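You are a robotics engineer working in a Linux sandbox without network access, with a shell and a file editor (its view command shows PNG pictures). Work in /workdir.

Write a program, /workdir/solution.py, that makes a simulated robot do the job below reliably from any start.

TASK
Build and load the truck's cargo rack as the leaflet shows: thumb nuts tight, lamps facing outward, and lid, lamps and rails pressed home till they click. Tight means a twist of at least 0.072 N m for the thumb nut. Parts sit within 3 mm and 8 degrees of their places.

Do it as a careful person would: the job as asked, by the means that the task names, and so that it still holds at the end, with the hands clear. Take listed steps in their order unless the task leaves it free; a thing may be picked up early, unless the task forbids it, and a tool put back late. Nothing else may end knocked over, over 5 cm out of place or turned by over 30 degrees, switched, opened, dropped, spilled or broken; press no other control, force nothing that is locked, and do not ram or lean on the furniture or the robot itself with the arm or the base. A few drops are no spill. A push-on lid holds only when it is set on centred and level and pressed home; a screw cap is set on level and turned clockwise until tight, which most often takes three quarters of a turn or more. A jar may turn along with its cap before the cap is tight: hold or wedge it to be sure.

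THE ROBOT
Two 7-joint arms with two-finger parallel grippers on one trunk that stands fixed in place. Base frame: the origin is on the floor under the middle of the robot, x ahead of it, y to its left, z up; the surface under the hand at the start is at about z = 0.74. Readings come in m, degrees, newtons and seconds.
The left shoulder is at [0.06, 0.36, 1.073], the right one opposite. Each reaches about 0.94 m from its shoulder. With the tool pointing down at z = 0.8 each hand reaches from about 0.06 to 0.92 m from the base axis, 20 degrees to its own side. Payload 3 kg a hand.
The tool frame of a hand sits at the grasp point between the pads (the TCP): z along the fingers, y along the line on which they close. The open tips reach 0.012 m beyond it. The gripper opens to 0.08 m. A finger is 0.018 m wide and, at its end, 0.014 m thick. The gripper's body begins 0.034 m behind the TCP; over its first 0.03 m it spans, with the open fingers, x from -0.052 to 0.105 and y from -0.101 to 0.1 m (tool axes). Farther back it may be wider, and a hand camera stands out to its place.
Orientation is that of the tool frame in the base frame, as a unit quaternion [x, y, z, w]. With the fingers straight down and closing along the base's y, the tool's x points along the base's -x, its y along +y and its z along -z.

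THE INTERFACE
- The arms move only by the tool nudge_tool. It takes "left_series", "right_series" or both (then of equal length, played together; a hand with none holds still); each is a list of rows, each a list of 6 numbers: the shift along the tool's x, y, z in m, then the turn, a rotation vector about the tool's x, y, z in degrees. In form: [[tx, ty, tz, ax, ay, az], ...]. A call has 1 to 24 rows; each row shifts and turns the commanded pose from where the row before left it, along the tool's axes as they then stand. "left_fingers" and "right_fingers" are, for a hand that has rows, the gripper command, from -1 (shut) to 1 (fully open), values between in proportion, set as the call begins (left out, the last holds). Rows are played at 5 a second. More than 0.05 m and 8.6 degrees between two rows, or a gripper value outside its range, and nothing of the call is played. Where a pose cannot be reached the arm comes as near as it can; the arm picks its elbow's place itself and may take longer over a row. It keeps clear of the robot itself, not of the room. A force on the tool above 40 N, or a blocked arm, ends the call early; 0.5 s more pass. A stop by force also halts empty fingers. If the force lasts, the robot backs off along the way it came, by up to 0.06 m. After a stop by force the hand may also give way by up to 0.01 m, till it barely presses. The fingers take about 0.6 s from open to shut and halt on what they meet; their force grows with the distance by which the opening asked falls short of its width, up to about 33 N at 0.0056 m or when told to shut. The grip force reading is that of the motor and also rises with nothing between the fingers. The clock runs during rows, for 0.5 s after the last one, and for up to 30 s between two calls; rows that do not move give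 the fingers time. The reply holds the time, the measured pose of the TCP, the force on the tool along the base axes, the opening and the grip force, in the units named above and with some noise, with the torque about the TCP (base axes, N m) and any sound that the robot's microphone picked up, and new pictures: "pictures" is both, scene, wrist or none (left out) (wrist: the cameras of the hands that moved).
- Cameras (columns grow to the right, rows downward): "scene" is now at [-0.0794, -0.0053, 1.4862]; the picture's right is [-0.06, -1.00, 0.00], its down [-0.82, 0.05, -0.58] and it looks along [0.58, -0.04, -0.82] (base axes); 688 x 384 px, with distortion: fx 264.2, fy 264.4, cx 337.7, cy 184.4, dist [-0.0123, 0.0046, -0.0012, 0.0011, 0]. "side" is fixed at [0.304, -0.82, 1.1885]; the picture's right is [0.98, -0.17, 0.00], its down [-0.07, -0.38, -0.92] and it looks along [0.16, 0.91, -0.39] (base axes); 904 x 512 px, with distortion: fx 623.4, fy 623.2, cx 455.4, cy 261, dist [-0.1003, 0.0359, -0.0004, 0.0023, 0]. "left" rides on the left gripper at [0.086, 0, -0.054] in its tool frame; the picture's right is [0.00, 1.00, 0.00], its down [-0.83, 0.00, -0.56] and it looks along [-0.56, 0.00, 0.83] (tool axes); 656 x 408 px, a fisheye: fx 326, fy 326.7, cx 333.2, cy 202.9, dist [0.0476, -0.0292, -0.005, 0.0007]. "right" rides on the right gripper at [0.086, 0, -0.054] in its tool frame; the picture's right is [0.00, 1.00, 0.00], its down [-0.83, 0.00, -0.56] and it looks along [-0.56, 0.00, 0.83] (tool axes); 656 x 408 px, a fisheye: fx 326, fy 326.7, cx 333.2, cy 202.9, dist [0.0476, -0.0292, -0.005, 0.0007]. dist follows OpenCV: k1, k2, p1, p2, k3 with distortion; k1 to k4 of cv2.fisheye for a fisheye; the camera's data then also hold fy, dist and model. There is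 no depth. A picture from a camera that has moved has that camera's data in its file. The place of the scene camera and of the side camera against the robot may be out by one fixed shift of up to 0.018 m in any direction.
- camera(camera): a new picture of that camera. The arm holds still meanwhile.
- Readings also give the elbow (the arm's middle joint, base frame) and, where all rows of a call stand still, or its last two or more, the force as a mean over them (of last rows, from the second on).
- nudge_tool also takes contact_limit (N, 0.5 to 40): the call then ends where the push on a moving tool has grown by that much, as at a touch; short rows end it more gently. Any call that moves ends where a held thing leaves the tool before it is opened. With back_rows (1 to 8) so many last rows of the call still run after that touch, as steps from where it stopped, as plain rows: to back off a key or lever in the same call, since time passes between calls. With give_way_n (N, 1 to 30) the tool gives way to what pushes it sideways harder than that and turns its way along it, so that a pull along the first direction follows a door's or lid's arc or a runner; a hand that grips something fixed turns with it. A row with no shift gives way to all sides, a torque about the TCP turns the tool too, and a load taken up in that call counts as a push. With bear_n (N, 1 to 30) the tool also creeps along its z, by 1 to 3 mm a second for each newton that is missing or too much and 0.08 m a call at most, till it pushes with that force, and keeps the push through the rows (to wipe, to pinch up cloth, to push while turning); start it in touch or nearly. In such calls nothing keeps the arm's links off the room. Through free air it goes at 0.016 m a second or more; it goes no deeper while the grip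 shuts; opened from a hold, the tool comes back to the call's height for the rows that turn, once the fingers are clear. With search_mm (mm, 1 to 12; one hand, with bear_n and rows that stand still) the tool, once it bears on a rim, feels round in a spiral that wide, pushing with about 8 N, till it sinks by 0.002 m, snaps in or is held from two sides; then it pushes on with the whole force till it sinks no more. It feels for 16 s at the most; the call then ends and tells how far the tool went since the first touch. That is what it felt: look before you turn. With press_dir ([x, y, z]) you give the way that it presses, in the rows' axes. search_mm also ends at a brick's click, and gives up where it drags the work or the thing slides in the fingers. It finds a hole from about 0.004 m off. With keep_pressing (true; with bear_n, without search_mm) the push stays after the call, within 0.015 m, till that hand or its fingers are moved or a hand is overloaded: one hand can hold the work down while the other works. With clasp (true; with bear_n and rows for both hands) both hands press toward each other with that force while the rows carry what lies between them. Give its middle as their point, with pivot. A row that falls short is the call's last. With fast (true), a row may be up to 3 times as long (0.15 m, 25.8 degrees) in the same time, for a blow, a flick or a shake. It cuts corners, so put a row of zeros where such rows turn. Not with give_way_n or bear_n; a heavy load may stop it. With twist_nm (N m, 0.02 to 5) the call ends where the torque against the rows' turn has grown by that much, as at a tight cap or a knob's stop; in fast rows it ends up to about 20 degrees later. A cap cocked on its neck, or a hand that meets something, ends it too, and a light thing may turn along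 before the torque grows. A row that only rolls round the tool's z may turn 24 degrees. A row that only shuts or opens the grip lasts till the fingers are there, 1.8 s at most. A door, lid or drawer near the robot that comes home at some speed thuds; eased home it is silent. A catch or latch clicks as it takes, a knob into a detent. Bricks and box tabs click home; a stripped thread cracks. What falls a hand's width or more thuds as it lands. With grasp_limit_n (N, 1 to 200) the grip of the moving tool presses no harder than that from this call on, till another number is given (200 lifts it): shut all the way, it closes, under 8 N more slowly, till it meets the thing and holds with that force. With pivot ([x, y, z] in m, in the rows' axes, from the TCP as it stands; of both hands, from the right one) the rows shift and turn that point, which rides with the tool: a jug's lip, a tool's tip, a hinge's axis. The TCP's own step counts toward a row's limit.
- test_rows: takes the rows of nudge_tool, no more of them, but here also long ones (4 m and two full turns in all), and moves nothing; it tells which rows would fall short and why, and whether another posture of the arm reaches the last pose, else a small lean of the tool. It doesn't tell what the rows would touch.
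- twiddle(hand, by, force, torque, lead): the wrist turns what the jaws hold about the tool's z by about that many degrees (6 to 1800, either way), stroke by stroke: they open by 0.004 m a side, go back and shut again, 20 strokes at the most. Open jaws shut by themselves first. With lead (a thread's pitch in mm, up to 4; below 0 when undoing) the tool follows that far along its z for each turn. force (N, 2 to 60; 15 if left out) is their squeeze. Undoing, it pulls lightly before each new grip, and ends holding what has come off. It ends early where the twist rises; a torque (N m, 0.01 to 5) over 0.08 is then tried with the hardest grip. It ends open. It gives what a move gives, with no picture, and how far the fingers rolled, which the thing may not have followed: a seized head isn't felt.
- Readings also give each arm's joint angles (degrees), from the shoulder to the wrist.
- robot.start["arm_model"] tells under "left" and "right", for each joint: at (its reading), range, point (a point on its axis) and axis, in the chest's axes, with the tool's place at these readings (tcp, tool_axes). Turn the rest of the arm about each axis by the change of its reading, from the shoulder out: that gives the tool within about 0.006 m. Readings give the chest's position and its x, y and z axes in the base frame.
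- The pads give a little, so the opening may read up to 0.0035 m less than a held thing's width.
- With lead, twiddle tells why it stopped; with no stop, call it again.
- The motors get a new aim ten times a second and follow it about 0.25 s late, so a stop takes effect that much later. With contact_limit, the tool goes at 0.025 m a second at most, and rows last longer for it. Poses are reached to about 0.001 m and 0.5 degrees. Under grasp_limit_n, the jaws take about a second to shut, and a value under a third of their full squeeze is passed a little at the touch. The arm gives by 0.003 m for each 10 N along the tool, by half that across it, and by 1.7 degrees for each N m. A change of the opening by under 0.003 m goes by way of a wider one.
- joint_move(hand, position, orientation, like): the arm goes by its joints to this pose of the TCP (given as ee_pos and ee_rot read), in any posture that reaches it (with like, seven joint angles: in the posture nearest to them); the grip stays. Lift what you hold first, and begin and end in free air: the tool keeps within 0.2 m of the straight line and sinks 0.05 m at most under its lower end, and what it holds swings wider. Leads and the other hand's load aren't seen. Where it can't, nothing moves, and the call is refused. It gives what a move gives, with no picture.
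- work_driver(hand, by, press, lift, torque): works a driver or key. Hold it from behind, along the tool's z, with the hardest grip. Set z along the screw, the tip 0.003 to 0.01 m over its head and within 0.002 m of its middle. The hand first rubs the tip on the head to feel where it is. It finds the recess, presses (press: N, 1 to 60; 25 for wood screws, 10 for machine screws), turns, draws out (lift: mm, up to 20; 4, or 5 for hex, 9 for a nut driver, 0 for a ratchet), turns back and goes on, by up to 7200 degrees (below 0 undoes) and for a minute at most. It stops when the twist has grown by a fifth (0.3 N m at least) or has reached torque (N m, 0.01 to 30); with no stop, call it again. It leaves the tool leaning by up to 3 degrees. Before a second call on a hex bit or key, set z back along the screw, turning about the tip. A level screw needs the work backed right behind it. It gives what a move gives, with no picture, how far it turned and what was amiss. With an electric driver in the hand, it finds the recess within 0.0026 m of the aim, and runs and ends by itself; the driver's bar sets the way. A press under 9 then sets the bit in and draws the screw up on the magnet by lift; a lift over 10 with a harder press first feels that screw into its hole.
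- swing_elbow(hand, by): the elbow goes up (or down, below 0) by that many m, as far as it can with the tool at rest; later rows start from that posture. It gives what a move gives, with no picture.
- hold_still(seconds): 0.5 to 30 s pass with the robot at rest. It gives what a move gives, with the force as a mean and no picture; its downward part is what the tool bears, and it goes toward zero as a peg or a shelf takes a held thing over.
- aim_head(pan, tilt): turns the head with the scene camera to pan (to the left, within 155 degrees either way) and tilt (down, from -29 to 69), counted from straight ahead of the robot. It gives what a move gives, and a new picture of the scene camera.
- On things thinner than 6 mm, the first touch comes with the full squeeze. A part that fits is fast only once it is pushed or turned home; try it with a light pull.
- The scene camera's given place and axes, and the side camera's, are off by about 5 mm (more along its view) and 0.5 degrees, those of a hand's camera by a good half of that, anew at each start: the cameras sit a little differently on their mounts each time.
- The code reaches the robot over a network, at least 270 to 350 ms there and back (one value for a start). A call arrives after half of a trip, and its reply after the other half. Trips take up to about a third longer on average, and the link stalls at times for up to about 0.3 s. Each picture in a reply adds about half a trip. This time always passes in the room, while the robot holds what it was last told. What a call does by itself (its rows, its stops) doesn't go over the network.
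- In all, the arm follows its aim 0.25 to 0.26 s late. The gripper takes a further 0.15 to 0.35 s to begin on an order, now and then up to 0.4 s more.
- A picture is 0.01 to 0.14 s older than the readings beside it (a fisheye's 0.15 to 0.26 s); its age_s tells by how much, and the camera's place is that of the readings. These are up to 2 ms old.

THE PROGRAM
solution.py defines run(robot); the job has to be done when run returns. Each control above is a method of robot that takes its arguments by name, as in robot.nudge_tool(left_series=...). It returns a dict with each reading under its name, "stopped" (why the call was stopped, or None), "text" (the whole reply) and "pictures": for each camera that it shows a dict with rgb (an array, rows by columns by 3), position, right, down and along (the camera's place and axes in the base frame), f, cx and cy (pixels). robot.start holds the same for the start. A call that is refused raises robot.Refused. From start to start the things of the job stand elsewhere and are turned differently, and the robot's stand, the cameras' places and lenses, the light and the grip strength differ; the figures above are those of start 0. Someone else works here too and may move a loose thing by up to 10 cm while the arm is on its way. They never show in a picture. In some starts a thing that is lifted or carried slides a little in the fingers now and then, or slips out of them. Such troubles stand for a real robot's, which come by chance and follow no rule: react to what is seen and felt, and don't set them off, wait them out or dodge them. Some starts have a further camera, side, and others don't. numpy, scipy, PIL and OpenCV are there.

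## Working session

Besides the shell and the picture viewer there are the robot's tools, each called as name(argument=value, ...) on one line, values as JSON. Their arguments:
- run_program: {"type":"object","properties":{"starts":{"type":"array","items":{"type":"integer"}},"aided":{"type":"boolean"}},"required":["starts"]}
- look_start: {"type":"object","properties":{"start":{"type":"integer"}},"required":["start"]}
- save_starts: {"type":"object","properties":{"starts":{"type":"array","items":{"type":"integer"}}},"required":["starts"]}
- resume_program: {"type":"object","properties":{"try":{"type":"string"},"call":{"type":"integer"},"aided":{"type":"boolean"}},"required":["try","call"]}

Start 0 reads:
time: 0.0
left_ee_pos: [0.6218, 0.278, 1.0563]
left_ee_rot: [0.0, 1.0, 0.0, 0.0]
left_ft_force: [-0.6, 0.5, -0.1]
left_moment: [0.0, -0.03, -0.01]
left_gripper_width: 0.0798
left_finger_force: 0.1
left_joint angles: [5.6, 4.2, 2.8, 115.5, -0.2, 60.3, 8.5]
left_elbow: [0.1637, 0.3444, 1.3824]
right_ee_pos: [0.6374, -0.2723, 1.0205]
right_ee_rot: [0.0, 1.0, 0.0, 0.0]
right_ft_force: [0.2, -0.7, 0.0]
right_moment: [0.03, 0.0, 0.01]
right_gripper_width: 0.08
right_finger_force: 0.0
right_joint angles: [5.9, 9.0, 2.8, 114.8, -0.5, 56.2, 8.9]
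right_elbow: [0.1909, -0.3445, 1.3697]
chest position: [-0.0, -0.0001, 1.073]
chest axes: [[1.0, 0.0004, 0.0], [-0.0004, 1.0, 0.0], [0.0, 0.0, 1.0]]
head pan, tilt: [-3.6, 54.8]
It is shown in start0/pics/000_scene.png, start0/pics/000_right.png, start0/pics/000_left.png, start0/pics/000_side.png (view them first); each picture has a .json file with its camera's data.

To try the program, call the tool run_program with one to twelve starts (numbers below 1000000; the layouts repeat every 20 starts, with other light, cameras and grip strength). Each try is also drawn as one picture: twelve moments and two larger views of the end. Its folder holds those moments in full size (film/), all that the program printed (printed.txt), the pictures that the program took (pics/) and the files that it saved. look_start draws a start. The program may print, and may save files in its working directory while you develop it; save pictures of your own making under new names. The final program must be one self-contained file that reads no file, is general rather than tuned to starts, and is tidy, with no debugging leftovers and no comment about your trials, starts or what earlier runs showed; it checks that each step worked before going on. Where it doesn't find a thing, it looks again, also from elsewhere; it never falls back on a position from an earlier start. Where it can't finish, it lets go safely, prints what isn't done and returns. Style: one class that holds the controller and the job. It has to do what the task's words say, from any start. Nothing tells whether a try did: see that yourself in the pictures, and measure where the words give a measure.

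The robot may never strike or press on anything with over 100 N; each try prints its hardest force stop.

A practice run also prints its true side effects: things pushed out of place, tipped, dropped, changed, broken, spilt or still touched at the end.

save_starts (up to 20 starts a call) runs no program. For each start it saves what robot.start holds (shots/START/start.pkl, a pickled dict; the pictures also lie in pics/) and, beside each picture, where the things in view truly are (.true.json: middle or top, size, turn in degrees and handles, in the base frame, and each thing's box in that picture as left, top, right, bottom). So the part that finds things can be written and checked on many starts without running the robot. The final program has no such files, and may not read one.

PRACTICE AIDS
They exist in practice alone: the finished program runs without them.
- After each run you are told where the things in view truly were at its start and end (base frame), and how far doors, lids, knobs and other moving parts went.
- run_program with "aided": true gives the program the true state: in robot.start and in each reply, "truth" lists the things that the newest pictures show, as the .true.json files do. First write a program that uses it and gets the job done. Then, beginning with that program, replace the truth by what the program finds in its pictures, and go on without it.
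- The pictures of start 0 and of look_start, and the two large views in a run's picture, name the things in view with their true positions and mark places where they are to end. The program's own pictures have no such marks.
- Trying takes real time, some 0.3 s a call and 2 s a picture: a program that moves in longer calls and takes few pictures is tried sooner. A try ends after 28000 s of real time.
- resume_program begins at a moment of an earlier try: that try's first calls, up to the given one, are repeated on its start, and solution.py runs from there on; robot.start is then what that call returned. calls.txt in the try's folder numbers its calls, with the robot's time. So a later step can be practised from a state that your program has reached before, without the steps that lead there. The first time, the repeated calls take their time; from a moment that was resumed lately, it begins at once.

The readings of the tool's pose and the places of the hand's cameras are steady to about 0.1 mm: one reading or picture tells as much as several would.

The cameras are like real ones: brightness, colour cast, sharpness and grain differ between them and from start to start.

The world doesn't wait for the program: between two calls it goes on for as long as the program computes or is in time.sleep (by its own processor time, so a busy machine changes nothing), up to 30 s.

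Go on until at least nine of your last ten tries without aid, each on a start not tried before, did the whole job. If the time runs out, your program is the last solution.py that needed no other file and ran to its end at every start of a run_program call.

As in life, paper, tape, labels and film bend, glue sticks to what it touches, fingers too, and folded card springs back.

```bash
cd /workdir; ls -laR . | head -50; cat start0/pics/*.json | head -150; nproc; free -g; python3 -V
```

```text
.:
total 16
drwxr-xr-x  4 agent agent 4096 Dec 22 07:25 .
drwxr-xr-x 22 root  root  4096 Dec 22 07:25 ..
drwxr-xr-x  2 agent agent 4096 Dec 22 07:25 pics
drwxr-xr-x  3 agent agent 4096 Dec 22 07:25 start0

./pics:
total 8
drwxr-xr-x 2 agent agent 4096 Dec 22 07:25 .
drwxr-xr-x 4 agent agent 4096 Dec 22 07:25 ..

./start0:
total 12
drwxr-xr-x 3 agent agent 4096 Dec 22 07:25 .
drwxr-xr-x 4 agent agent 4096 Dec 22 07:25 ..
drwxr-xr-x 2 agent agent 4096 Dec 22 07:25 pics

./start0/pics:
total 1704
drwxr-xr-x 2 agent agent   4096 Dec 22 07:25 .
drwxr-xr-x 3 agent agent   4096 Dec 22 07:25 ..
-rw-r--r-- 1 agent agent    272 Jan  1  1970 000_left.json
-rw-r--r-- 1 agent agent 386836 Jan  1  1970 000_left.png
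-rw-r--r-- 1 agent agent    272 Jan  1  1970 000_right.json
-rw-r--r-- 1 agent agent 330009 Jan  1  1970 000_right.png
-rw-r--r-- 1 agent agent    277 Jan  1  1970 000_scene.json
-rw-r--r-- 1 agent agent 370408 Jan  1  1970 000_scene.png
-rw-r--r-- 1 agent agent    274 Jan  1  1970 000_side.json
-rw-r--r-- 1 agent agent 623392 Jan  1  1970 000_side.png
{"position": [0.5359, 0.2785, 1.1112], "right": [0.0005, 1.0, -0.0014], "down": [0.8269, 0.0004, 0.5623], "along": [0.5623, -0.0015, -0.8269], "f": 326.0, "cx": 333.2, "cy": 202.9, "fy": 326.7, "dist": [0.0476, -0.0292, -0.005, 0.0007], "model": "fisheye", "age_s": 0.188}{"position": [0.5509, -0.2723, 1.074], "right": [0.0005, 1.0, -0.0016], "down": [0.8268, 0.0005, 0.5625], "along": [0.5625, -0.0016, -0.8268], "f": 326.0, "cx": 333.2, "cy": 202.9, "fy": 326.7, "dist": [0.0476, -0.0292, -0.005, 0.0007], "model": "fisheye", "age_s": 0.219}{"position": [-0.0794, -0.0053, 1.4862], "right": [-0.062, -0.9981, 0.0], "down": [-0.8154, 0.0507, -0.5767], "along": [0.5756, -0.0358, -0.8169], "f": 264.2, "cx": 337.7, "cy": 184.4, "fy": 264.4, "dist": [-0.0123, 0.0046, -0.0012, 0.0011, 0], "model": "radial", "age_s": 0.1}{"position": [0.304, -0.82, 1.1885], "right": [0.9847, -0.1745, 0.0], "down": [-0.0672, -0.3793, -0.9228], "along": [0.161, 0.9087, -0.3852], "f": 623.4, "cx": 455.4, "cy": 261.0, "fy": 623.2, "dist": [-0.1003, 0.0359, -0.0004, 0.0023, 0], "model": "radial", "age_s": 0.122}2
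               total        used        free      shared  buff/cache   available
Mem:               3           0           3           0           0           3
Swap:              0           0           0
Python 3.13.15
```

View /workdir/start0/pics/000_scene.png

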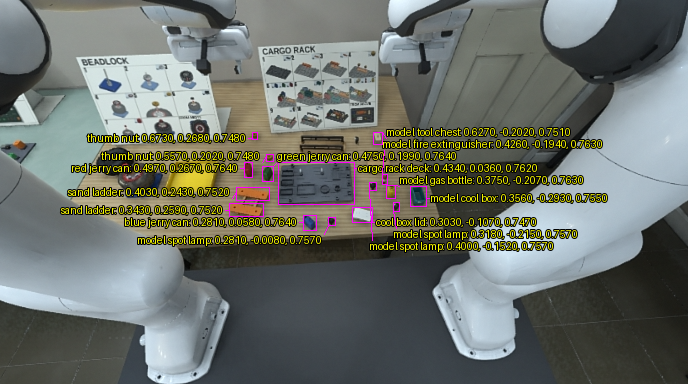

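View /workdir/start0/pics/000_right.png

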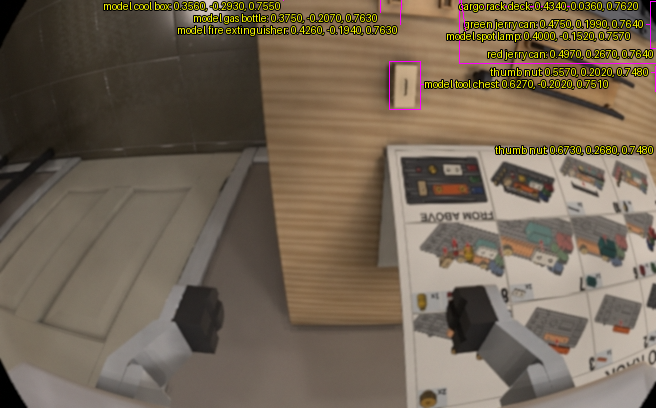

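View /workdir/start0/pics/000_left.png

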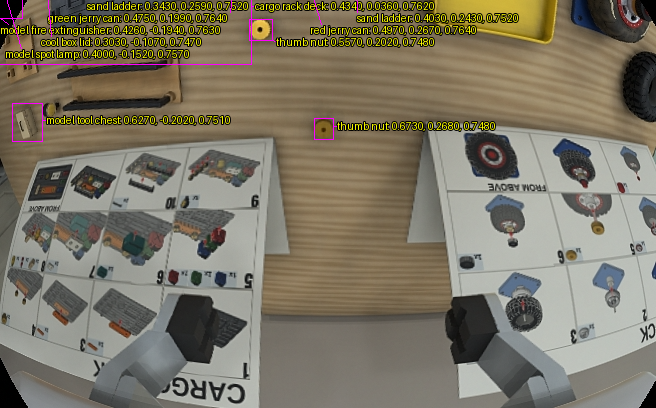

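View /workdir/start0/pics/000_side.png

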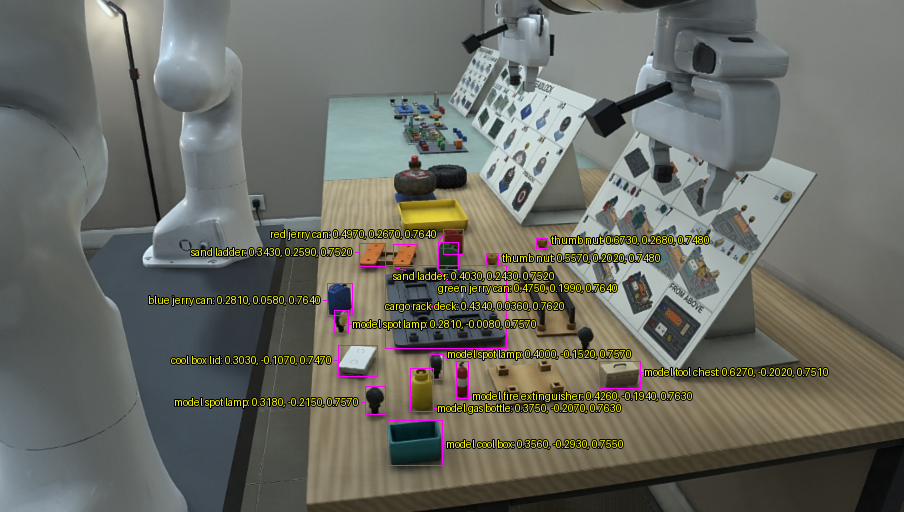

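save_starts(starts=[0,1,2,3,4,5,6,7,8,9,10,11,12,13,14,15,16,17,18,19])

```text
shots/0: start.pkl, pics/000_scene.true.json, pics/000_right.true.json, pics/000_left.true.json, pics/000_side.true.json
shots/1: start.pkl, pics/000_scene.true.json, pics/000_right.true.json, pics/000_left.true.json, pics/000_side.true.json
shots/2: start.pkl, pics/000_scene.true.json, pics/000_right.true.json, pics/000_left.true.json, pics/000_side.true.json
shots/3: start.pkl, pics/000_scene.true.json, pics/000_right.true.json, pics/000_left.true.json, pics/000_side.true.json
shots/4: start.pkl, pics/000_scene.true.json, pics/000_right.true.json, pics/000_left.true.json, pics/000_side.true.json
shots/5: start.pkl, pics/000_scene.true.json, pics/000_right.true.json, pics/000_left.true.json, pics/000_side.true.json
shots/6: start.pkl, pics/000_scene.true.json, pics/000_right.true.json, pics/000_left.true.json, pics/000_side.true.json
shots/7: start.pkl, pics/000_scene.true.json, pics/000_right.true.json, pics/000_left.true.json, pics/000_side.true.json
shots/8: start.pkl, pics/000_scene.true.json, pics/000_right.true.json, pics/000_left.true.json, pics/000_side.true.json
shots/9: start.pkl, pics/000_scene.true.json, pics/000_right.true.json, pics/000_left.true.json, pics/000_side.true.json
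shots/10: start.pkl, pics/000_scene.true.json, pics/000_right.true.json, pics/000_left.true.json, pics/000_side.true.json
shots/11: start.pkl, pics/000_scene.true.json, pics/000_right.true.json, pics/000_left.true.json, pics/000_side.true.json
shots/12: start.pkl, pics/000_scene.true.json, pics/000_right.true.json, pics/000_left.true.json, pics/000_side.true.json
shots/13: start.pkl, pics/000_scene.true.json, pics/000_right.true.json, pics/000_left.true.json, pics/000_side.true.json
shots/14: start.pkl, pics/000_scene.true.json, pics/000_right.true.json, pics/000_left.true.json, pics/000_side.true.json
shots/15: start.pkl, pics/000_scene.true.json, pics/000_right.true.json, pics/000_left.true.json, pics/000_side.true.json
shots/16: start.pkl, pics/000_scene.true.json, pics/000_right.true.json, pics/000_left.true.json, pics/000_side.true.json
shots/17: start.pkl, pics/000_scene.true.json, pics/000_right.true.json, pics/000_left.true.json, pics/000_side.true.json
shots/18: start.pkl, pics/000_scene.true.json, pics/000_right.true.json, pics/000_left.true.json, pics/000_side.true.json
shots/19: start.pkl, pics/000_scene.true.json, pics/000_right.true.json, pics/000_left.true.json, pics/000_side.true.json
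```

```bash
cd /workdir; ls shots/0 shots/0/pics; python3 -c "
import pickle,json
d=pickle.load(open('shots/0/start.pkl','rb'))
for k,v in d.items():
    if k=='pictures':
        for c,p in v.items(): print(c,{a:(b if a!='rgb' else b.shape) for a,b in p.items()})
    else: print(k,v)
for t in json.load(open('shots/0/pics/000_scene.true.json')): print(t)
"; pip list 2>/dev/null; which gcc g++ cc
```

```text
shots/0:
pics
start.pkl

shots/0/pics:
000_left.json
000_left.png
000_left.true.json
000_right.json
000_right.png
000_right.true.json
000_scene.json
000_scene.png
000_scene.true.json
000_side.json
000_side.png
000_side.true.json
stopped None
text time: 0.0
left_ee_pos: [0.6218, 0.278, 1.0563]
left_ee_rot: [0.0, 1.0, 0.0, 0.0]
left_ft_force: [-0.6, 0.5, -0.1]
left_moment: [0.0, -0.03, -0.01]
left_gripper_width: 0.0798
left_finger_force: 0.1
left_joint angles: [5.6, 4.2, 2.8, 115.5, -0.2, 60.3, 8.5]
left_elbow: [0.1637, 0.3444, 1.3824]
right_ee_pos: [0.6374, -0.2723, 1.0205]
right_ee_rot: [0.0, 1.0, 0.0, 0.0]
right_ft_force: [0.2, -0.7, 0.0]
right_moment: [0.03, 0.0, 0.01]
right_gripper_width: 0.08
right_finger_force: 0.0
right_joint angles: [5.9, 9.0, 2.8, 114.8, -0.5, 56.2, 8.9]
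right_elbow: [0.1909, -0.3445, 1.3697]
chest position: [-0.0, -0.0001, 1.073]
chest axes: [[1.0, 0.0004, 0.0], [-0.0004, 1.0, 0.0], [0.0, 0.0, 1.0]]
head pan, tilt: [-3.6, 54.8]
time 0.0
left_ee_pos [0.6218, 0.278, 1.0563]
left_ee_rot [0.0, 1.0, 0.0, 0.0]
left_ft_force [-0.6, 0.5, -0.1]
left_moment [0.0, -0.03, -0.01]
left_gripper_width 0.0798
left_finger_force 0.1
left_joint angles [5.6, 4.2, 2.8, 115.5, -0.2, 60.3, 8.5]
left_elbow [0.1637, 0.3444, 1.3824]
right_ee_pos [0.6374, -0.2723, 1.0205]
right_ee_rot [0.0, 1.0, 0.0, 0.0]
right_ft_force [0.2, -0.7, 0.0]
right_moment [0.03, 0.0, 0.01]
right_gripper_width 0.08
right_finger_force 0.0
right_joint angles [5.9, 9.0, 2.8, 114.8, -0.5, 56.2, 8.9]
right_elbow [0.1909, -0.3445, 1.3697]
chest position [-0.0, -0.0001, 1.073]
chest axes [[1.0, 0.0004, 0.0], [-0.0004, 1.0, 0.0], [0.0, 0.0, 1.0]]
head pan, tilt [-3.6, 54.8]
scene {'position': array([-0.0794, -0.0053,  1.4862]), 'right': array([-0.062 , -0.9981,  0.    ]), 'down': array([-0.8154,  0.0507, -0.5767]), 'along': array([ 0.5756, -0.0358, -0.8169]), 'f': 264.2, 'cx': 337.7, 'cy': 184.4, 'fy': 264.4, 'dist': array([-0.0123,  0.0046, -0.0012,  0.0011,  0.    ]), 'model': 'radial', 'age_s': 0.1, 'rgb': (384, 688, 3)}
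right {'position': array([ 0.5509, -0.2723,  1.074 ]), 'right': array([ 5.0e-04,  1.0e+00, -1.6e-03]), 'down': array([8.268e-01, 5.000e-04, 5.625e-01]), 'along': array([ 0.5625, -0.0016, -0.8268]), 'f': 326.0, 'cx': 333.2, 'cy': 202.9, 'fy': 326.7, 'dist': array([ 0.0476, -0.0292, -0.005 ,  0.0007]), 'model': 'fisheye', 'age_s': 0.219, 'rgb': (408, 656, 3)}
left {'position': array([0.5359, 0.2785, 1.1112]), 'right': array([ 5.0e-04,  1.0e+00, -1.4e-03]), 'down': array([8.269e-01, 4.000e-04, 5.623e-01]), 'along': array([ 0.5623, -0.0015, -0.8269]), 'f': 326.0, 'cx': 333.2, 'cy': 202.9, 'fy': 326.7, 'dist': array([ 0.0476, -0.0292, -0.005 ,  0.0007]), 'model': 'fisheye', 'age_s': 0.188, 'rgb': (408, 656, 3)}
side {'position': array([ 0.304 , -0.82  ,  1.1885]), 'right': array([ 0.9847, -0.1745,  0.    ]), 'down': array([-0.0672, -0.3793, -0.9228]), 'along': array([ 0.161 ,  0.9087, -0.3852]), 'f': 623.4, 'cx': 455.4, 'cy': 261.0, 'fy': 623.2, 'dist': array([-0.1003,  0.0359, -0.0004,  0.0023,  0.    ]), 'model': 'radial', 'age_s': 0.122, 'rgb': (512, 904, 3)}
arm_model {'left': {'at': [5.57, 4.23, 2.82, 115.46, -0.24, 60.31, 8.52], 'range': [[-164.0, 164.0], [-99.0, 99.0], [-164.0, 164.0], [6.0, 174.0], [-164.0, 164.0], [-33.0, 179.0], [-209.0, 119.0]], 'point': [[0.06, 0.36, 0.0], [0.06, 0.36, 0.0], [0.0832, 0.3577, 0.3151], [0.1646, 0.3457, 0.3091], [0.535, 0.2907, 0.1905], [0.535, 0.2907, 0.1905], [0.622, 0.2777, 0.0835]], 'axis': [[0.0, 0.0, -1.0], [0.097, 0.9953, 0.0], [-0.0735, 0.0072, -0.9973], [0.1458, 0.9893, -0.0036], [-0.8591, 0.1285, 0.4954], [0.1479, 0.989, 0.0], [0.0, 0.0, 1.0]], 'slides': [False, False, False, False, False, False, False], 'tcp': [0.622, 0.2777, -0.0165], 'tool_axes': [[-1.0, -0.0003, 0.0], [-0.0003, 1.0, 0.0], [0.0, 0.0, -1.0]]}, 'right': {'at':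 [5.92, 8.96, 2.78, 114.8, -0.52, 56.25, 8.94], 'range': [[-164.0, 164.0], [-99.0, 99.0], [-164.0, 164.0], [6.0, 174.0], [-164.0, 164.0], [-33.0, 179.0], [-209.0, 119.0]], 'point': [[0.06, -0.36, 0.0], [0.06, -0.36, 0.0], [0.109, -0.3549, 0.3121], [0.1895, -0.3425, 0.2993], [0.5503, -0.2865, 0.1545], [0.5503, -0.2865, 0.1545], [0.6372, -0.2728, 0.0475]], 'axis': [[0.0, 0.0, 1.0], [-0.1031, 0.9947, 0.0], [0.155, 0.0161, 0.9878], [-0.1507, 0.9886, 0.0076], [0.8213, 0.1294, -0.5557], [-0.1557, 0.9878, 0.0], [-0.0001, 0.0, -1.0]], 'slides': [False, False, False, False, False, False, False], 'tcp': [0.6372, -0.2728, -0.0525], 'tool_axes': [[-1.0, -0.0003, 0.0001], [-0.0003, 1.0, 0.0], [-0.0001, 0.0, -1.0]]}}
time_s
thingswhich: no gcc in (/usr/local/sbin:/usr/local/bin:/usr/sbin:/usr/bin:/sbin:/bin)
which: no g++ in (/usr/local/sbin:/usr/local/bin:/usr/sbin:/usr/bin:/sbin:/bin)
which: no cc in (/usr/local/sbin:/usr/local/bin:/usr/sbin:/usr/bin:/sbin:/bin)
```

```bash
cd /workdir; python3 -c "
import pickle,json
for c in ['scene','side']:
  d=json.load(open('shots/0/pics/000_%s.true.json'%c))
  print(c)
  for t in d['things']: print(t)
"; python3 -c "
import numpy, scipy, cv2, PIL; print(numpy.__version__, scipy.__version__, cv2.__version__, PIL.__version__)"; python3 -c "
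import pkgutil; print([m.name for m in pkgutil.iter_modules() if 'site-packages' in str(m.module_finder)])"; lscpu | head -30
```

```text
scene
{'name': 'cargo rack deck', 'centre': [0.434, 0.036, 0.762], 'size': [0.244, 0.156, 0.045], 'yaw': -91.0, 'tilt': 0, 'foot_top_z': [0.74, 0.785], 'box': [278, 162, 354, 204]}
{'name': 'sand ladder', 'centre': [0.343, 0.259, 0.752], 'size': [0.104, 0.03, 0.005], 'yaw': -105.0, 'tilt': 0, 'foot_top_z': [0.75, 0.755], 'box': [229, 203, 263, 216]}
{'name': 'sand ladder', 'centre': [0.403, 0.243, 0.752], 'size': [0.104, 0.03, 0.005], 'yaw': -105.0, 'tilt': 0, 'foot_top_z': [0.75, 0.755], 'box': [236, 187, 269, 200]}
{'name': 'red jerry can', 'centre': [0.497, 0.267, 0.764], 'size': [0.035, 0.017, 0.048], 'yaw': 2.0, 'tilt': 0, 'foot_top_z': [0.74, 0.788], 'box': [244, 162, 252, 177]}
{'name': 'green jerry can', 'centre': [0.475, 0.199, 0.764], 'size': [0.035, 0.017, 0.048], 'yaw': -18.0, 'tilt': 0, 'foot_top_z': [0.74, 0.788], 'box': [262, 166, 273, 181]}
{'name': 'blue jerry can', 'centre': [0.281, 0.058, 0.764], 'size': [0.035, 0.017, 0.048], 'yaw': 45.0, 'tilt': 0, 'foot_top_z': [0.74, 0.788], 'box': [303, 215, 316, 230]}
{'name': 'model cool box', 'centre': [0.356, -0.293, 0.755], 'size': [0.054, 0.034, 0.03], 'yaw': -180.0, 'tilt': 0, 'foot_top_z': [0.74, 0.77], 'box': [410, 186, 426, 206]}
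{'name': 'model gas bottle', 'centre': [0.375, -0.207, 0.763], 'size': [0.026, 0.026, 0.047], 'yaw': -154.0, 'tilt': 0, 'foot_top_z': [0.74, 0.787], 'box': [386, 185, 395, 198]}
{'name': 'model fire extinguisher', 'centre': [0.426, -0.194, 0.763], 'size': [0.014, 0.014, 0.046], 'yaw': 55.0, 'tilt': 0, 'foot_top_z': [0.74, 0.786], 'box': [382, 174, 387, 184]}
{'name': 'model tool chest', 'centre': [0.627, -0.202, 0.751], 'size': [0.022, 0.044, 0.022], 'yaw': -88.0, 'tilt': 0, 'foot_top_z': [0.74, 0.762], 'box': [373, 132, 382, 144]}
{'name': 'thumb nut', 'centre': [0.673, 0.268, 0.748], 'size': [0.022, 0.022, 0.016], 'yaw': -54.0, 'tilt': 0, 'foot_top_z': [0.74, 0.756], 'box': [252, 132, 257, 139]}
{'name': 'thumb nut', 'centre': [0.557, 0.202, 0.748], 'size': [0.022, 0.022, 0.016], 'yaw': -164.0, 'tilt': 0, 'foot_top_z': [0.74, 0.756], 'box': [266, 154, 273, 161]}
{'name': 'cool box lid', 'centre': [0.303, -0.107, 0.747], 'size': [0.056, 0.036, 0.015], 'yaw': 70.0, 'tilt': 0, 'foot_top_z': [0.74, 0.755], 'box': [352, 207, 372, 222]}
{'name': 'model spot lamp', 'centre': [0.318, -0.215, 0.757], 'size': [0.013, 0.021, 0.034], 'yaw': 44.0, 'tilt': 0, 'foot_top_z': [0.74, 0.774], 'box': [393, 202, 399, 211]}
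{'name': 'model spot lamp', 'centre': [0.281, -0.008, 0.757], 'size': [0.013, 0.021, 0.034], 'yaw': -33.0, 'tilt': 0, 'foot_top_z': [0.74, 0.774], 'box': [328, 217, 335, 225]}
{'name': 'model spot lamp', 'centre': [0.4, -0.152, 0.757], 'size': [0.013, 0.021, 0.034], 'yaw': 2.0, 'tilt': 0, 'foot_top_z': [0.74, 0.774], 'box': [369, 182, 376, 190]}
side
{'name': 'cargo rack deck', 'centre': [0.434, 0.036, 0.762], 'size': [0.244, 0.156, 0.045], 'yaw': -91.0, 'tilt': 0, 'foot_top_z': [0.74, 0.785], 'box': [385, 265, 506, 348]}
{'name': 'sand ladder', 'centre': [0.343, 0.259, 0.752], 'size': [0.104, 0.03, 0.005], 'yaw': -105.0, 'tilt': 0, 'foot_top_z': [0.75, 0.755], 'box': [359, 243, 385, 266]}
{'name': 'sand ladder', 'centre': [0.403, 0.243, 0.752], 'size': [0.104, 0.03, 0.005], 'yaw': -105.0, 'tilt': 0, 'foot_top_z': [0.75, 0.755], 'box': [393, 244, 417, 267]}
{'name': 'red jerry can', 'centre': [0.497, 0.267, 0.764], 'size': [0.035, 0.017, 0.048], 'yaw': 2.0, 'tilt': 0, 'foot_top_z': [0.74, 0.788], 'box': [443, 229, 463, 254]}
{'name': 'green jerry can', 'centre': [0.475, 0.199, 0.764], 'size': [0.035, 0.017, 0.048], 'yaw': -18.0, 'tilt': 0, 'foot_top_z': [0.74, 0.788], 'box': [438, 242, 458, 269]}
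{'name': 'blue jerry can', 'centre': [0.281, 0.058, 0.764], 'size': [0.035, 0.017, 0.048], 'yaw': 45.0, 'tilt': 0, 'foot_top_z': [0.74, 0.788], 'box': [327, 283, 352, 315]}
{'name': 'model cool box', 'centre': [0.356, -0.293, 0.755], 'size': [0.054, 0.034, 0.03], 'yaw': -180.0, 'tilt': 0, 'foot_top_z': [0.74, 0.77], 'box': [387, 420, 442, 465]}
{'name': 'model gas bottle', 'centre': [0.375, -0.207, 0.763], 'size': [0.026, 0.026, 0.047], 'yaw': -154.0, 'tilt': 0, 'foot_top_z': [0.74, 0.787], 'box': [410, 368, 433, 411]}
{'name': 'model fire extinguisher', 'centre': [0.426, -0.194, 0.763], 'size': [0.014, 0.014, 0.046], 'yaw': 55.0, 'tilt': 0, 'foot_top_z': [0.74, 0.786], 'box': [456, 361, 468, 398]}
{'name': 'model tool chest', 'centre': [0.627, -0.202, 0.751], 'size': [0.022, 0.044, 0.022], 'yaw': -88.0, 'tilt': 0, 'foot_top_z': [0.74, 0.762], 'box': [599, 361, 640, 388]}
{'name': 'thumb nut', 'centre': [0.673, 0.268, 0.748], 'size': [0.022, 0.022, 0.016], 'yaw': -54.0, 'tilt': 0, 'foot_top_z': [0.74, 0.756], 'box': [536, 238, 547, 248]}
{'name': 'thumb nut', 'centre': [0.557, 0.202, 0.748], 'size': [0.022, 0.022, 0.016], 'yaw': -164.0, 'tilt': 0, 'foot_top_z': [0.74, 0.756], 'box': [486, 253, 498, 265]}
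{'name': 'cool box lid', 'centre': [0.303, -0.107, 0.747], 'size': [0.056, 0.036, 0.015], 'yaw': 70.0, 'tilt': 0, 'foot_top_z': [0.74, 0.755], 'box': [338, 345, 377, 376]}
{'name': 'model spot lamp', 'centre': [0.318, -0.215, 0.757], 'size': [0.013, 0.021, 0.034], 'yaw': 44.0, 'tilt': 0, 'foot_top_z': [0.74, 0.774], 'box': [365, 386, 385, 414]}
{'name': 'model spot lamp', 'centre': [0.281, -0.008, 0.757], 'size': [0.013, 0.021, 0.034], 'yaw': -33.0, 'tilt': 0, 'foot_top_z': [0.74, 0.774], 'box': [334, 310, 348, 333]}
{'name': 'model spot lamp', 'centre': [0.4, -0.152, 0.757], 'size': [0.013, 0.021, 0.034], 'yaw': 2.0, 'tilt': 0, 'foot_top_z': [0.74, 0.774], 'box': [429, 354, 443, 379]}
2.3.5 1.16.1 4.12.0 12.3.0
['OpenGL', 'PIL', 'absl', 'etils', 'fsspec', 'glfw', 'importlib_resources', 'mujoco', 'numpy', 'scipy', 'typing_extensions', 'zipp']bash: lscpu: command not found
```

look_start(start=1)

```text
time: 0.0
left_ee_pos: [0.6686, 0.1155, 1.0575]
left_ee_rot: [0.0, 1.0, 0.0, 0.0]
left_ft_force: [0.5, 0.5, -0.7]
left_moment: [0.0, 0.01, 0.0]
left_gripper_width: 0.0799
left_finger_force: 0.0
left_joint angles: [18.9, 19.5, 3.5, 94.2, -1.3, 66.3, 22.7]
left_elbow: [0.2331, 0.2937, 1.3457]
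right_ee_pos: [0.4539, -0.3173, 1.0829]
right_ee_rot: [0.0, 1.0, 0.0, 0.0]
right_ft_force: [0.6, 0.5, -0.4]
right_moment: [-0.02, -0.01, 0.01]
right_gripper_width: 0.0801
right_finger_force: 0.1
right_joint angles: [0.9, -27.3, 4.8, 144.4, 2.5, 62.9, 4.1]
right_elbow: [-0.0115, -0.3558, 1.3928]
chest position: [-0.0, 0.0, 1.073]
chest axes: [[1.0, 0.0004, 0.0], [-0.0004, 1.0, 0.0], [0.0, 0.0, 1.0]]
head pan, tilt: [0.5, 53.8]
pictures: runs/002_start1/pics/000_scene.png, runs/002_start1/pics/000_right.png, runs/002_start1/pics/000_left.png, runs/002_start1/pics/000_side.png
```

View /workdir/runs/002_start1/pics/000_scene.png

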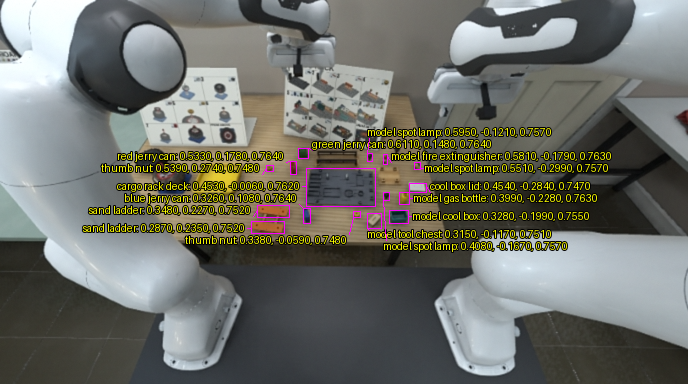

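```bash
cd /workdir; mkdir -p v; python3 -c "
import cv2, numpy as np, glob
for g in range(2):
  ims=[]
  for s in range(g*10,g*10+10):
    im=cv2.imread('shots/%d/pics/000_scene.png'%s)
    im=cv2.resize(im,(688,384))
    im=im[20:290,130:560].copy()
    im=cv2.resize(im,None,fx=1.5,fy=1.5,interpolation=cv2.INTER_CUBIC)
    cv2.putText(im,str(s),(5,25),0,1,(0,0,255),2)
    ims.append(im)
  ims+= [np.zeros_like(ims[0])]*2
  cv2.imwrite('v/all%d.png'%g,np.vstack([np.hstack(ims[i*3:i*3+3]) for i in range(4)]))
"; for s in $(seq 0 19); do echo $s $(ls shots/$s/pics | grep png); done; python3 -c "
import pickle
for s in range(20):
    d=pickle.load(open('shots/%d/start.pkl'%s,'rb'))
    print(s,[(c,p['rgb'].shape[:2],p['f'],p['model']) for c,p in d['pictures'].items()], d['left_ee_pos'], d['right_ee_pos'],d['chest position'])
"
```

```text
0 000_left.png 000_right.png 000_scene.png 000_side.png
1 000_left.png 000_right.png 000_scene.png 000_side.png
2 000_left.png 000_right.png 000_scene.png 000_side.png
3 000_left.png 000_right.png 000_scene.png 000_side.png
4 000_left.png 000_right.png 000_scene.png 000_side.png
5 000_left.png 000_right.png 000_scene.png 000_side.png
6 000_left.png 000_right.png 000_scene.png 000_side.png
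7 000_left.png 000_right.png 000_scene.png 000_side.png
8 000_left.png 000_right.png 000_scene.png 000_side.png
9 000_left.png 000_right.png 000_scene.png 000_side.png
10 000_left.png 000_right.png 000_scene.png 000_side.png
11 000_left.png 000_right.png 000_scene.png 000_side.png
12 000_left.png 000_right.png 000_scene.png 000_side.png
13 000_left.png 000_right.png 000_scene.png 000_side.png
14 000_left.png 000_right.png 000_scene.png 000_side.png
15 000_left.png 000_right.png 000_scene.png 000_side.png
16 000_left.png 000_right.png 000_scene.png 000_side.png
17 000_left.png 000_right.png 000_scene.png 000_side.png
18 000_left.png 000_right.png 000_scene.png 000_side.png
19 000_left.png 000_right.png 000_scene.png 000_side.png
0 [('scene', (384, 688), 264.2, 'radial'), ('right', (408, 656), 326.0, 'fisheye'), ('left', (408, 656), 326.0, 'fisheye'), ('side', (512, 904), 623.4, 'radial')] [0.6218, 0.278, 1.0563] [0.6374, -0.2723, 1.0205] [-0.0, -0.0001, 1.073]
1 [('scene', (384, 688), 245.6, 'radial'), ('right', (408, 656), 326.0, 'fisheye'), ('left', (408, 656), 326.0, 'fisheye'), ('side', (512, 904), 636.8, 'radial')] [0.6686, 0.1155, 1.0575] [0.4539, -0.3173, 1.0829] [-0.0, 0.0, 1.073]
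2 [('scene', (384, 688), 273.5, 'radial'), ('right', (408, 656), 326.0, 'fisheye'), ('left', (408, 656), 326.0, 'fisheye'), ('side', (512, 904), 636.8, 'radial')] [0.5021, 0.2096, 1.0648] [0.4587, -0.2377, 0.9911] [-0.0001, 0.0001, 1.0729]
3 [('scene', (384, 688), 275.9, 'radial'), ('right', (408, 656), 326.0, 'fisheye'), ('left', (408, 656), 326.0, 'fisheye'), ('side', (512, 904), 636.8, 'radial')] [0.5247, 0.3513, 1.0374] [0.4838, -0.0345, 1.0265] [0.0002, 0.0, 1.0727]
4 [('scene', (384, 688), 285.5, 'radial'), ('right', (408, 656), 326.0, 'fisheye'), ('left', (408, 656), 326.0, 'fisheye'), ('side', (512, 904), 610.8, 'radial')] [0.5999, 0.2229, 1.0203] [0.5411, -0.2093, 0.9938] [-0.0001, -0.0, 1.073]
5 [('scene', (384, 688), 286.6, 'radial'), ('right', (408, 656), 326.0, 'fisheye'), ('left', (408, 656), 326.0, 'fisheye'), ('side', (512, 904), 607.6, 'radial')] [0.4812, 0.2543, 0.994] [0.652, -0.1739, 1.0076] [0.0001, -0.0001, 1.0729]
6 [('scene', (384, 688), 284.9, 'radial'), ('right', (408, 656), 326.0, 'fisheye'), ('left', (408, 656), 326.0, 'fisheye'), ('side', (512, 904), 636.8, 'radial')] [0.6142, 0.1214, 1.0147] [0.5371, -0.3089, 1.0394] [0.0001, 0.0001, 1.073]
7 [('scene', (384, 688), 272.5, 'radial'), ('right', (408, 656), 326.0, 'fisheye'), ('left', (408, 656), 326.0, 'fisheye'), ('side', (512, 904), 611.1, 'radial')] [0.5973, 0.3278, 1.0705] [0.6482, -0.2437, 1.0691] [-0.0, 0.0002, 1.0732]
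8 [('scene', (384, 688), 299.3, 'radial'), ('right', (408, 656), 326.0, 'fisheye'), ('left', (408, 656), 326.0, 'fisheye'), ('side', (512, 904), 608.8, 'radial')] [0.5936, 0.2348, 1.0181] [0.5829, -0.2053, 1.0915] [-0.0, 0.0, 1.073]
9 [('scene', (384, 688), 272.4, 'radial'), ('right', (408, 656), 326.0, 'fisheye'), ('left', (408, 656), 326.0, 'fisheye'), ('side', (512, 904), 636.8, 'radial')] [0.482, 0.0557, 1.0261] [0.4765, -0.3323, 1.012] [0.0, 0.0, 1.073]
10 [('scene', (384, 688), 302.4, 'radial'), ('right', (408, 656), 326.0, 'fisheye'), ('left', (408, 656), 326.0, 'fisheye'), ('side', (512, 904), 636.8, 'radial')] [0.4961, 0.2053, 1.0253] [0.6318, -0.2963, 1.0406] [-0.0, 0.0002, 1.0731]
11 [('scene', (384, 688), 292.9, 'radial'), ('right', (408, 656), 326.0, 'fisheye'), ('left', (408, 656), 326.0, 'fisheye'), ('side', (512, 904), 636.8, 'radial')] [0.5716, 0.1931, 1.0473] [0.4386, -0.3129, 1.0867] [-0.0001, 0.0001, 1.073]
12 [('scene', (384, 688), 337.9, 'radial'), ('right', (408, 656), 326.0, 'fisheye'), ('left', (408, 656), 326.0, 'fisheye'), ('side', (512, 904), 636.8, 'radial')] [0.5514, 0.2266, 0.992] [0.5325, -0.2926, 1.0906] [0.0001, 0.0001, 1.0729]
13 [('scene', (384, 688), 282.6, 'radial'), ('right', (408, 656), 326.0, 'fisheye'), ('left', (408, 656), 326.0, 'fisheye'), ('side', (512, 904), 636.8, 'radial')] [0.6477, 0.2084, 1.0328] [0.5582, -0.3168, 1.008] [-0.0, 0.0, 1.0729]
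14 [('scene', (384, 688), 289.0, 'radial'), ('right', (408, 656), 326.0, 'fisheye'), ('left', (408, 656), 326.0, 'fisheye'), ('side', (512, 904), 581.4, 'radial')] [0.4813, 0.0611, 1.0304] [0.4671, -0.3017, 1.0238] [0.0001, -0.0001, 1.073]
15 [('scene', (384, 688), 266.7, 'radial'), ('right', (408, 656), 326.0, 'fisheye'), ('left', (408, 656), 326.0, 'fisheye'), ('side', (512, 904), 636.8, 'radial')] [0.6219, 0.1374, 0.9834] [0.5444, -0.2836, 1.014] [0.0002, -0.0, 1.0731]
16 [('scene', (384, 688), 328.1, 'radial'), ('right', (408, 656), 326.0, 'fisheye'), ('left', (408, 656), 326.0, 'fisheye'), ('side', (512, 904), 601.3, 'radial')] [0.5461, 0.263, 1.0216] [0.5283, -0.16, 0.986] [0.0002, -0.0001, 1.0731]
17 [('scene', (384, 688), 332.7, 'radial'), ('right', (408, 656), 326.0, 'fisheye'), ('left', (408, 656), 326.0, 'fisheye'), ('side', (512, 904), 611.3, 'radial')] [0.6388, 0.1567, 1.0724] [0.4744, -0.2794, 0.9893] [0.0, 0.0001, 1.0731]
18 [('scene', (384, 688), 322.9, 'radial'), ('right', (408, 656), 326.0, 'fisheye'), ('left', (408, 656), 326.0, 'fisheye'), ('side', (512, 904), 611.0, 'radial')] [0.6081, 0.1737, 0.9978] [0.5462, -0.3433, 1.0892] [-0.0001, 0.0, 1.073]
19 [('scene', (384, 688), 299.5, 'radial'), ('right', (408, 656), 326.0, 'fisheye'), ('left', (408, 656), 326.0, 'fisheye'), ('side', (512, 904), 636.8, 'radial')] [0.478, 0.1965, 1.0319] [0.5588, -0.3463, 1.0836] [0.0001, -0.0001, 1.073]
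```

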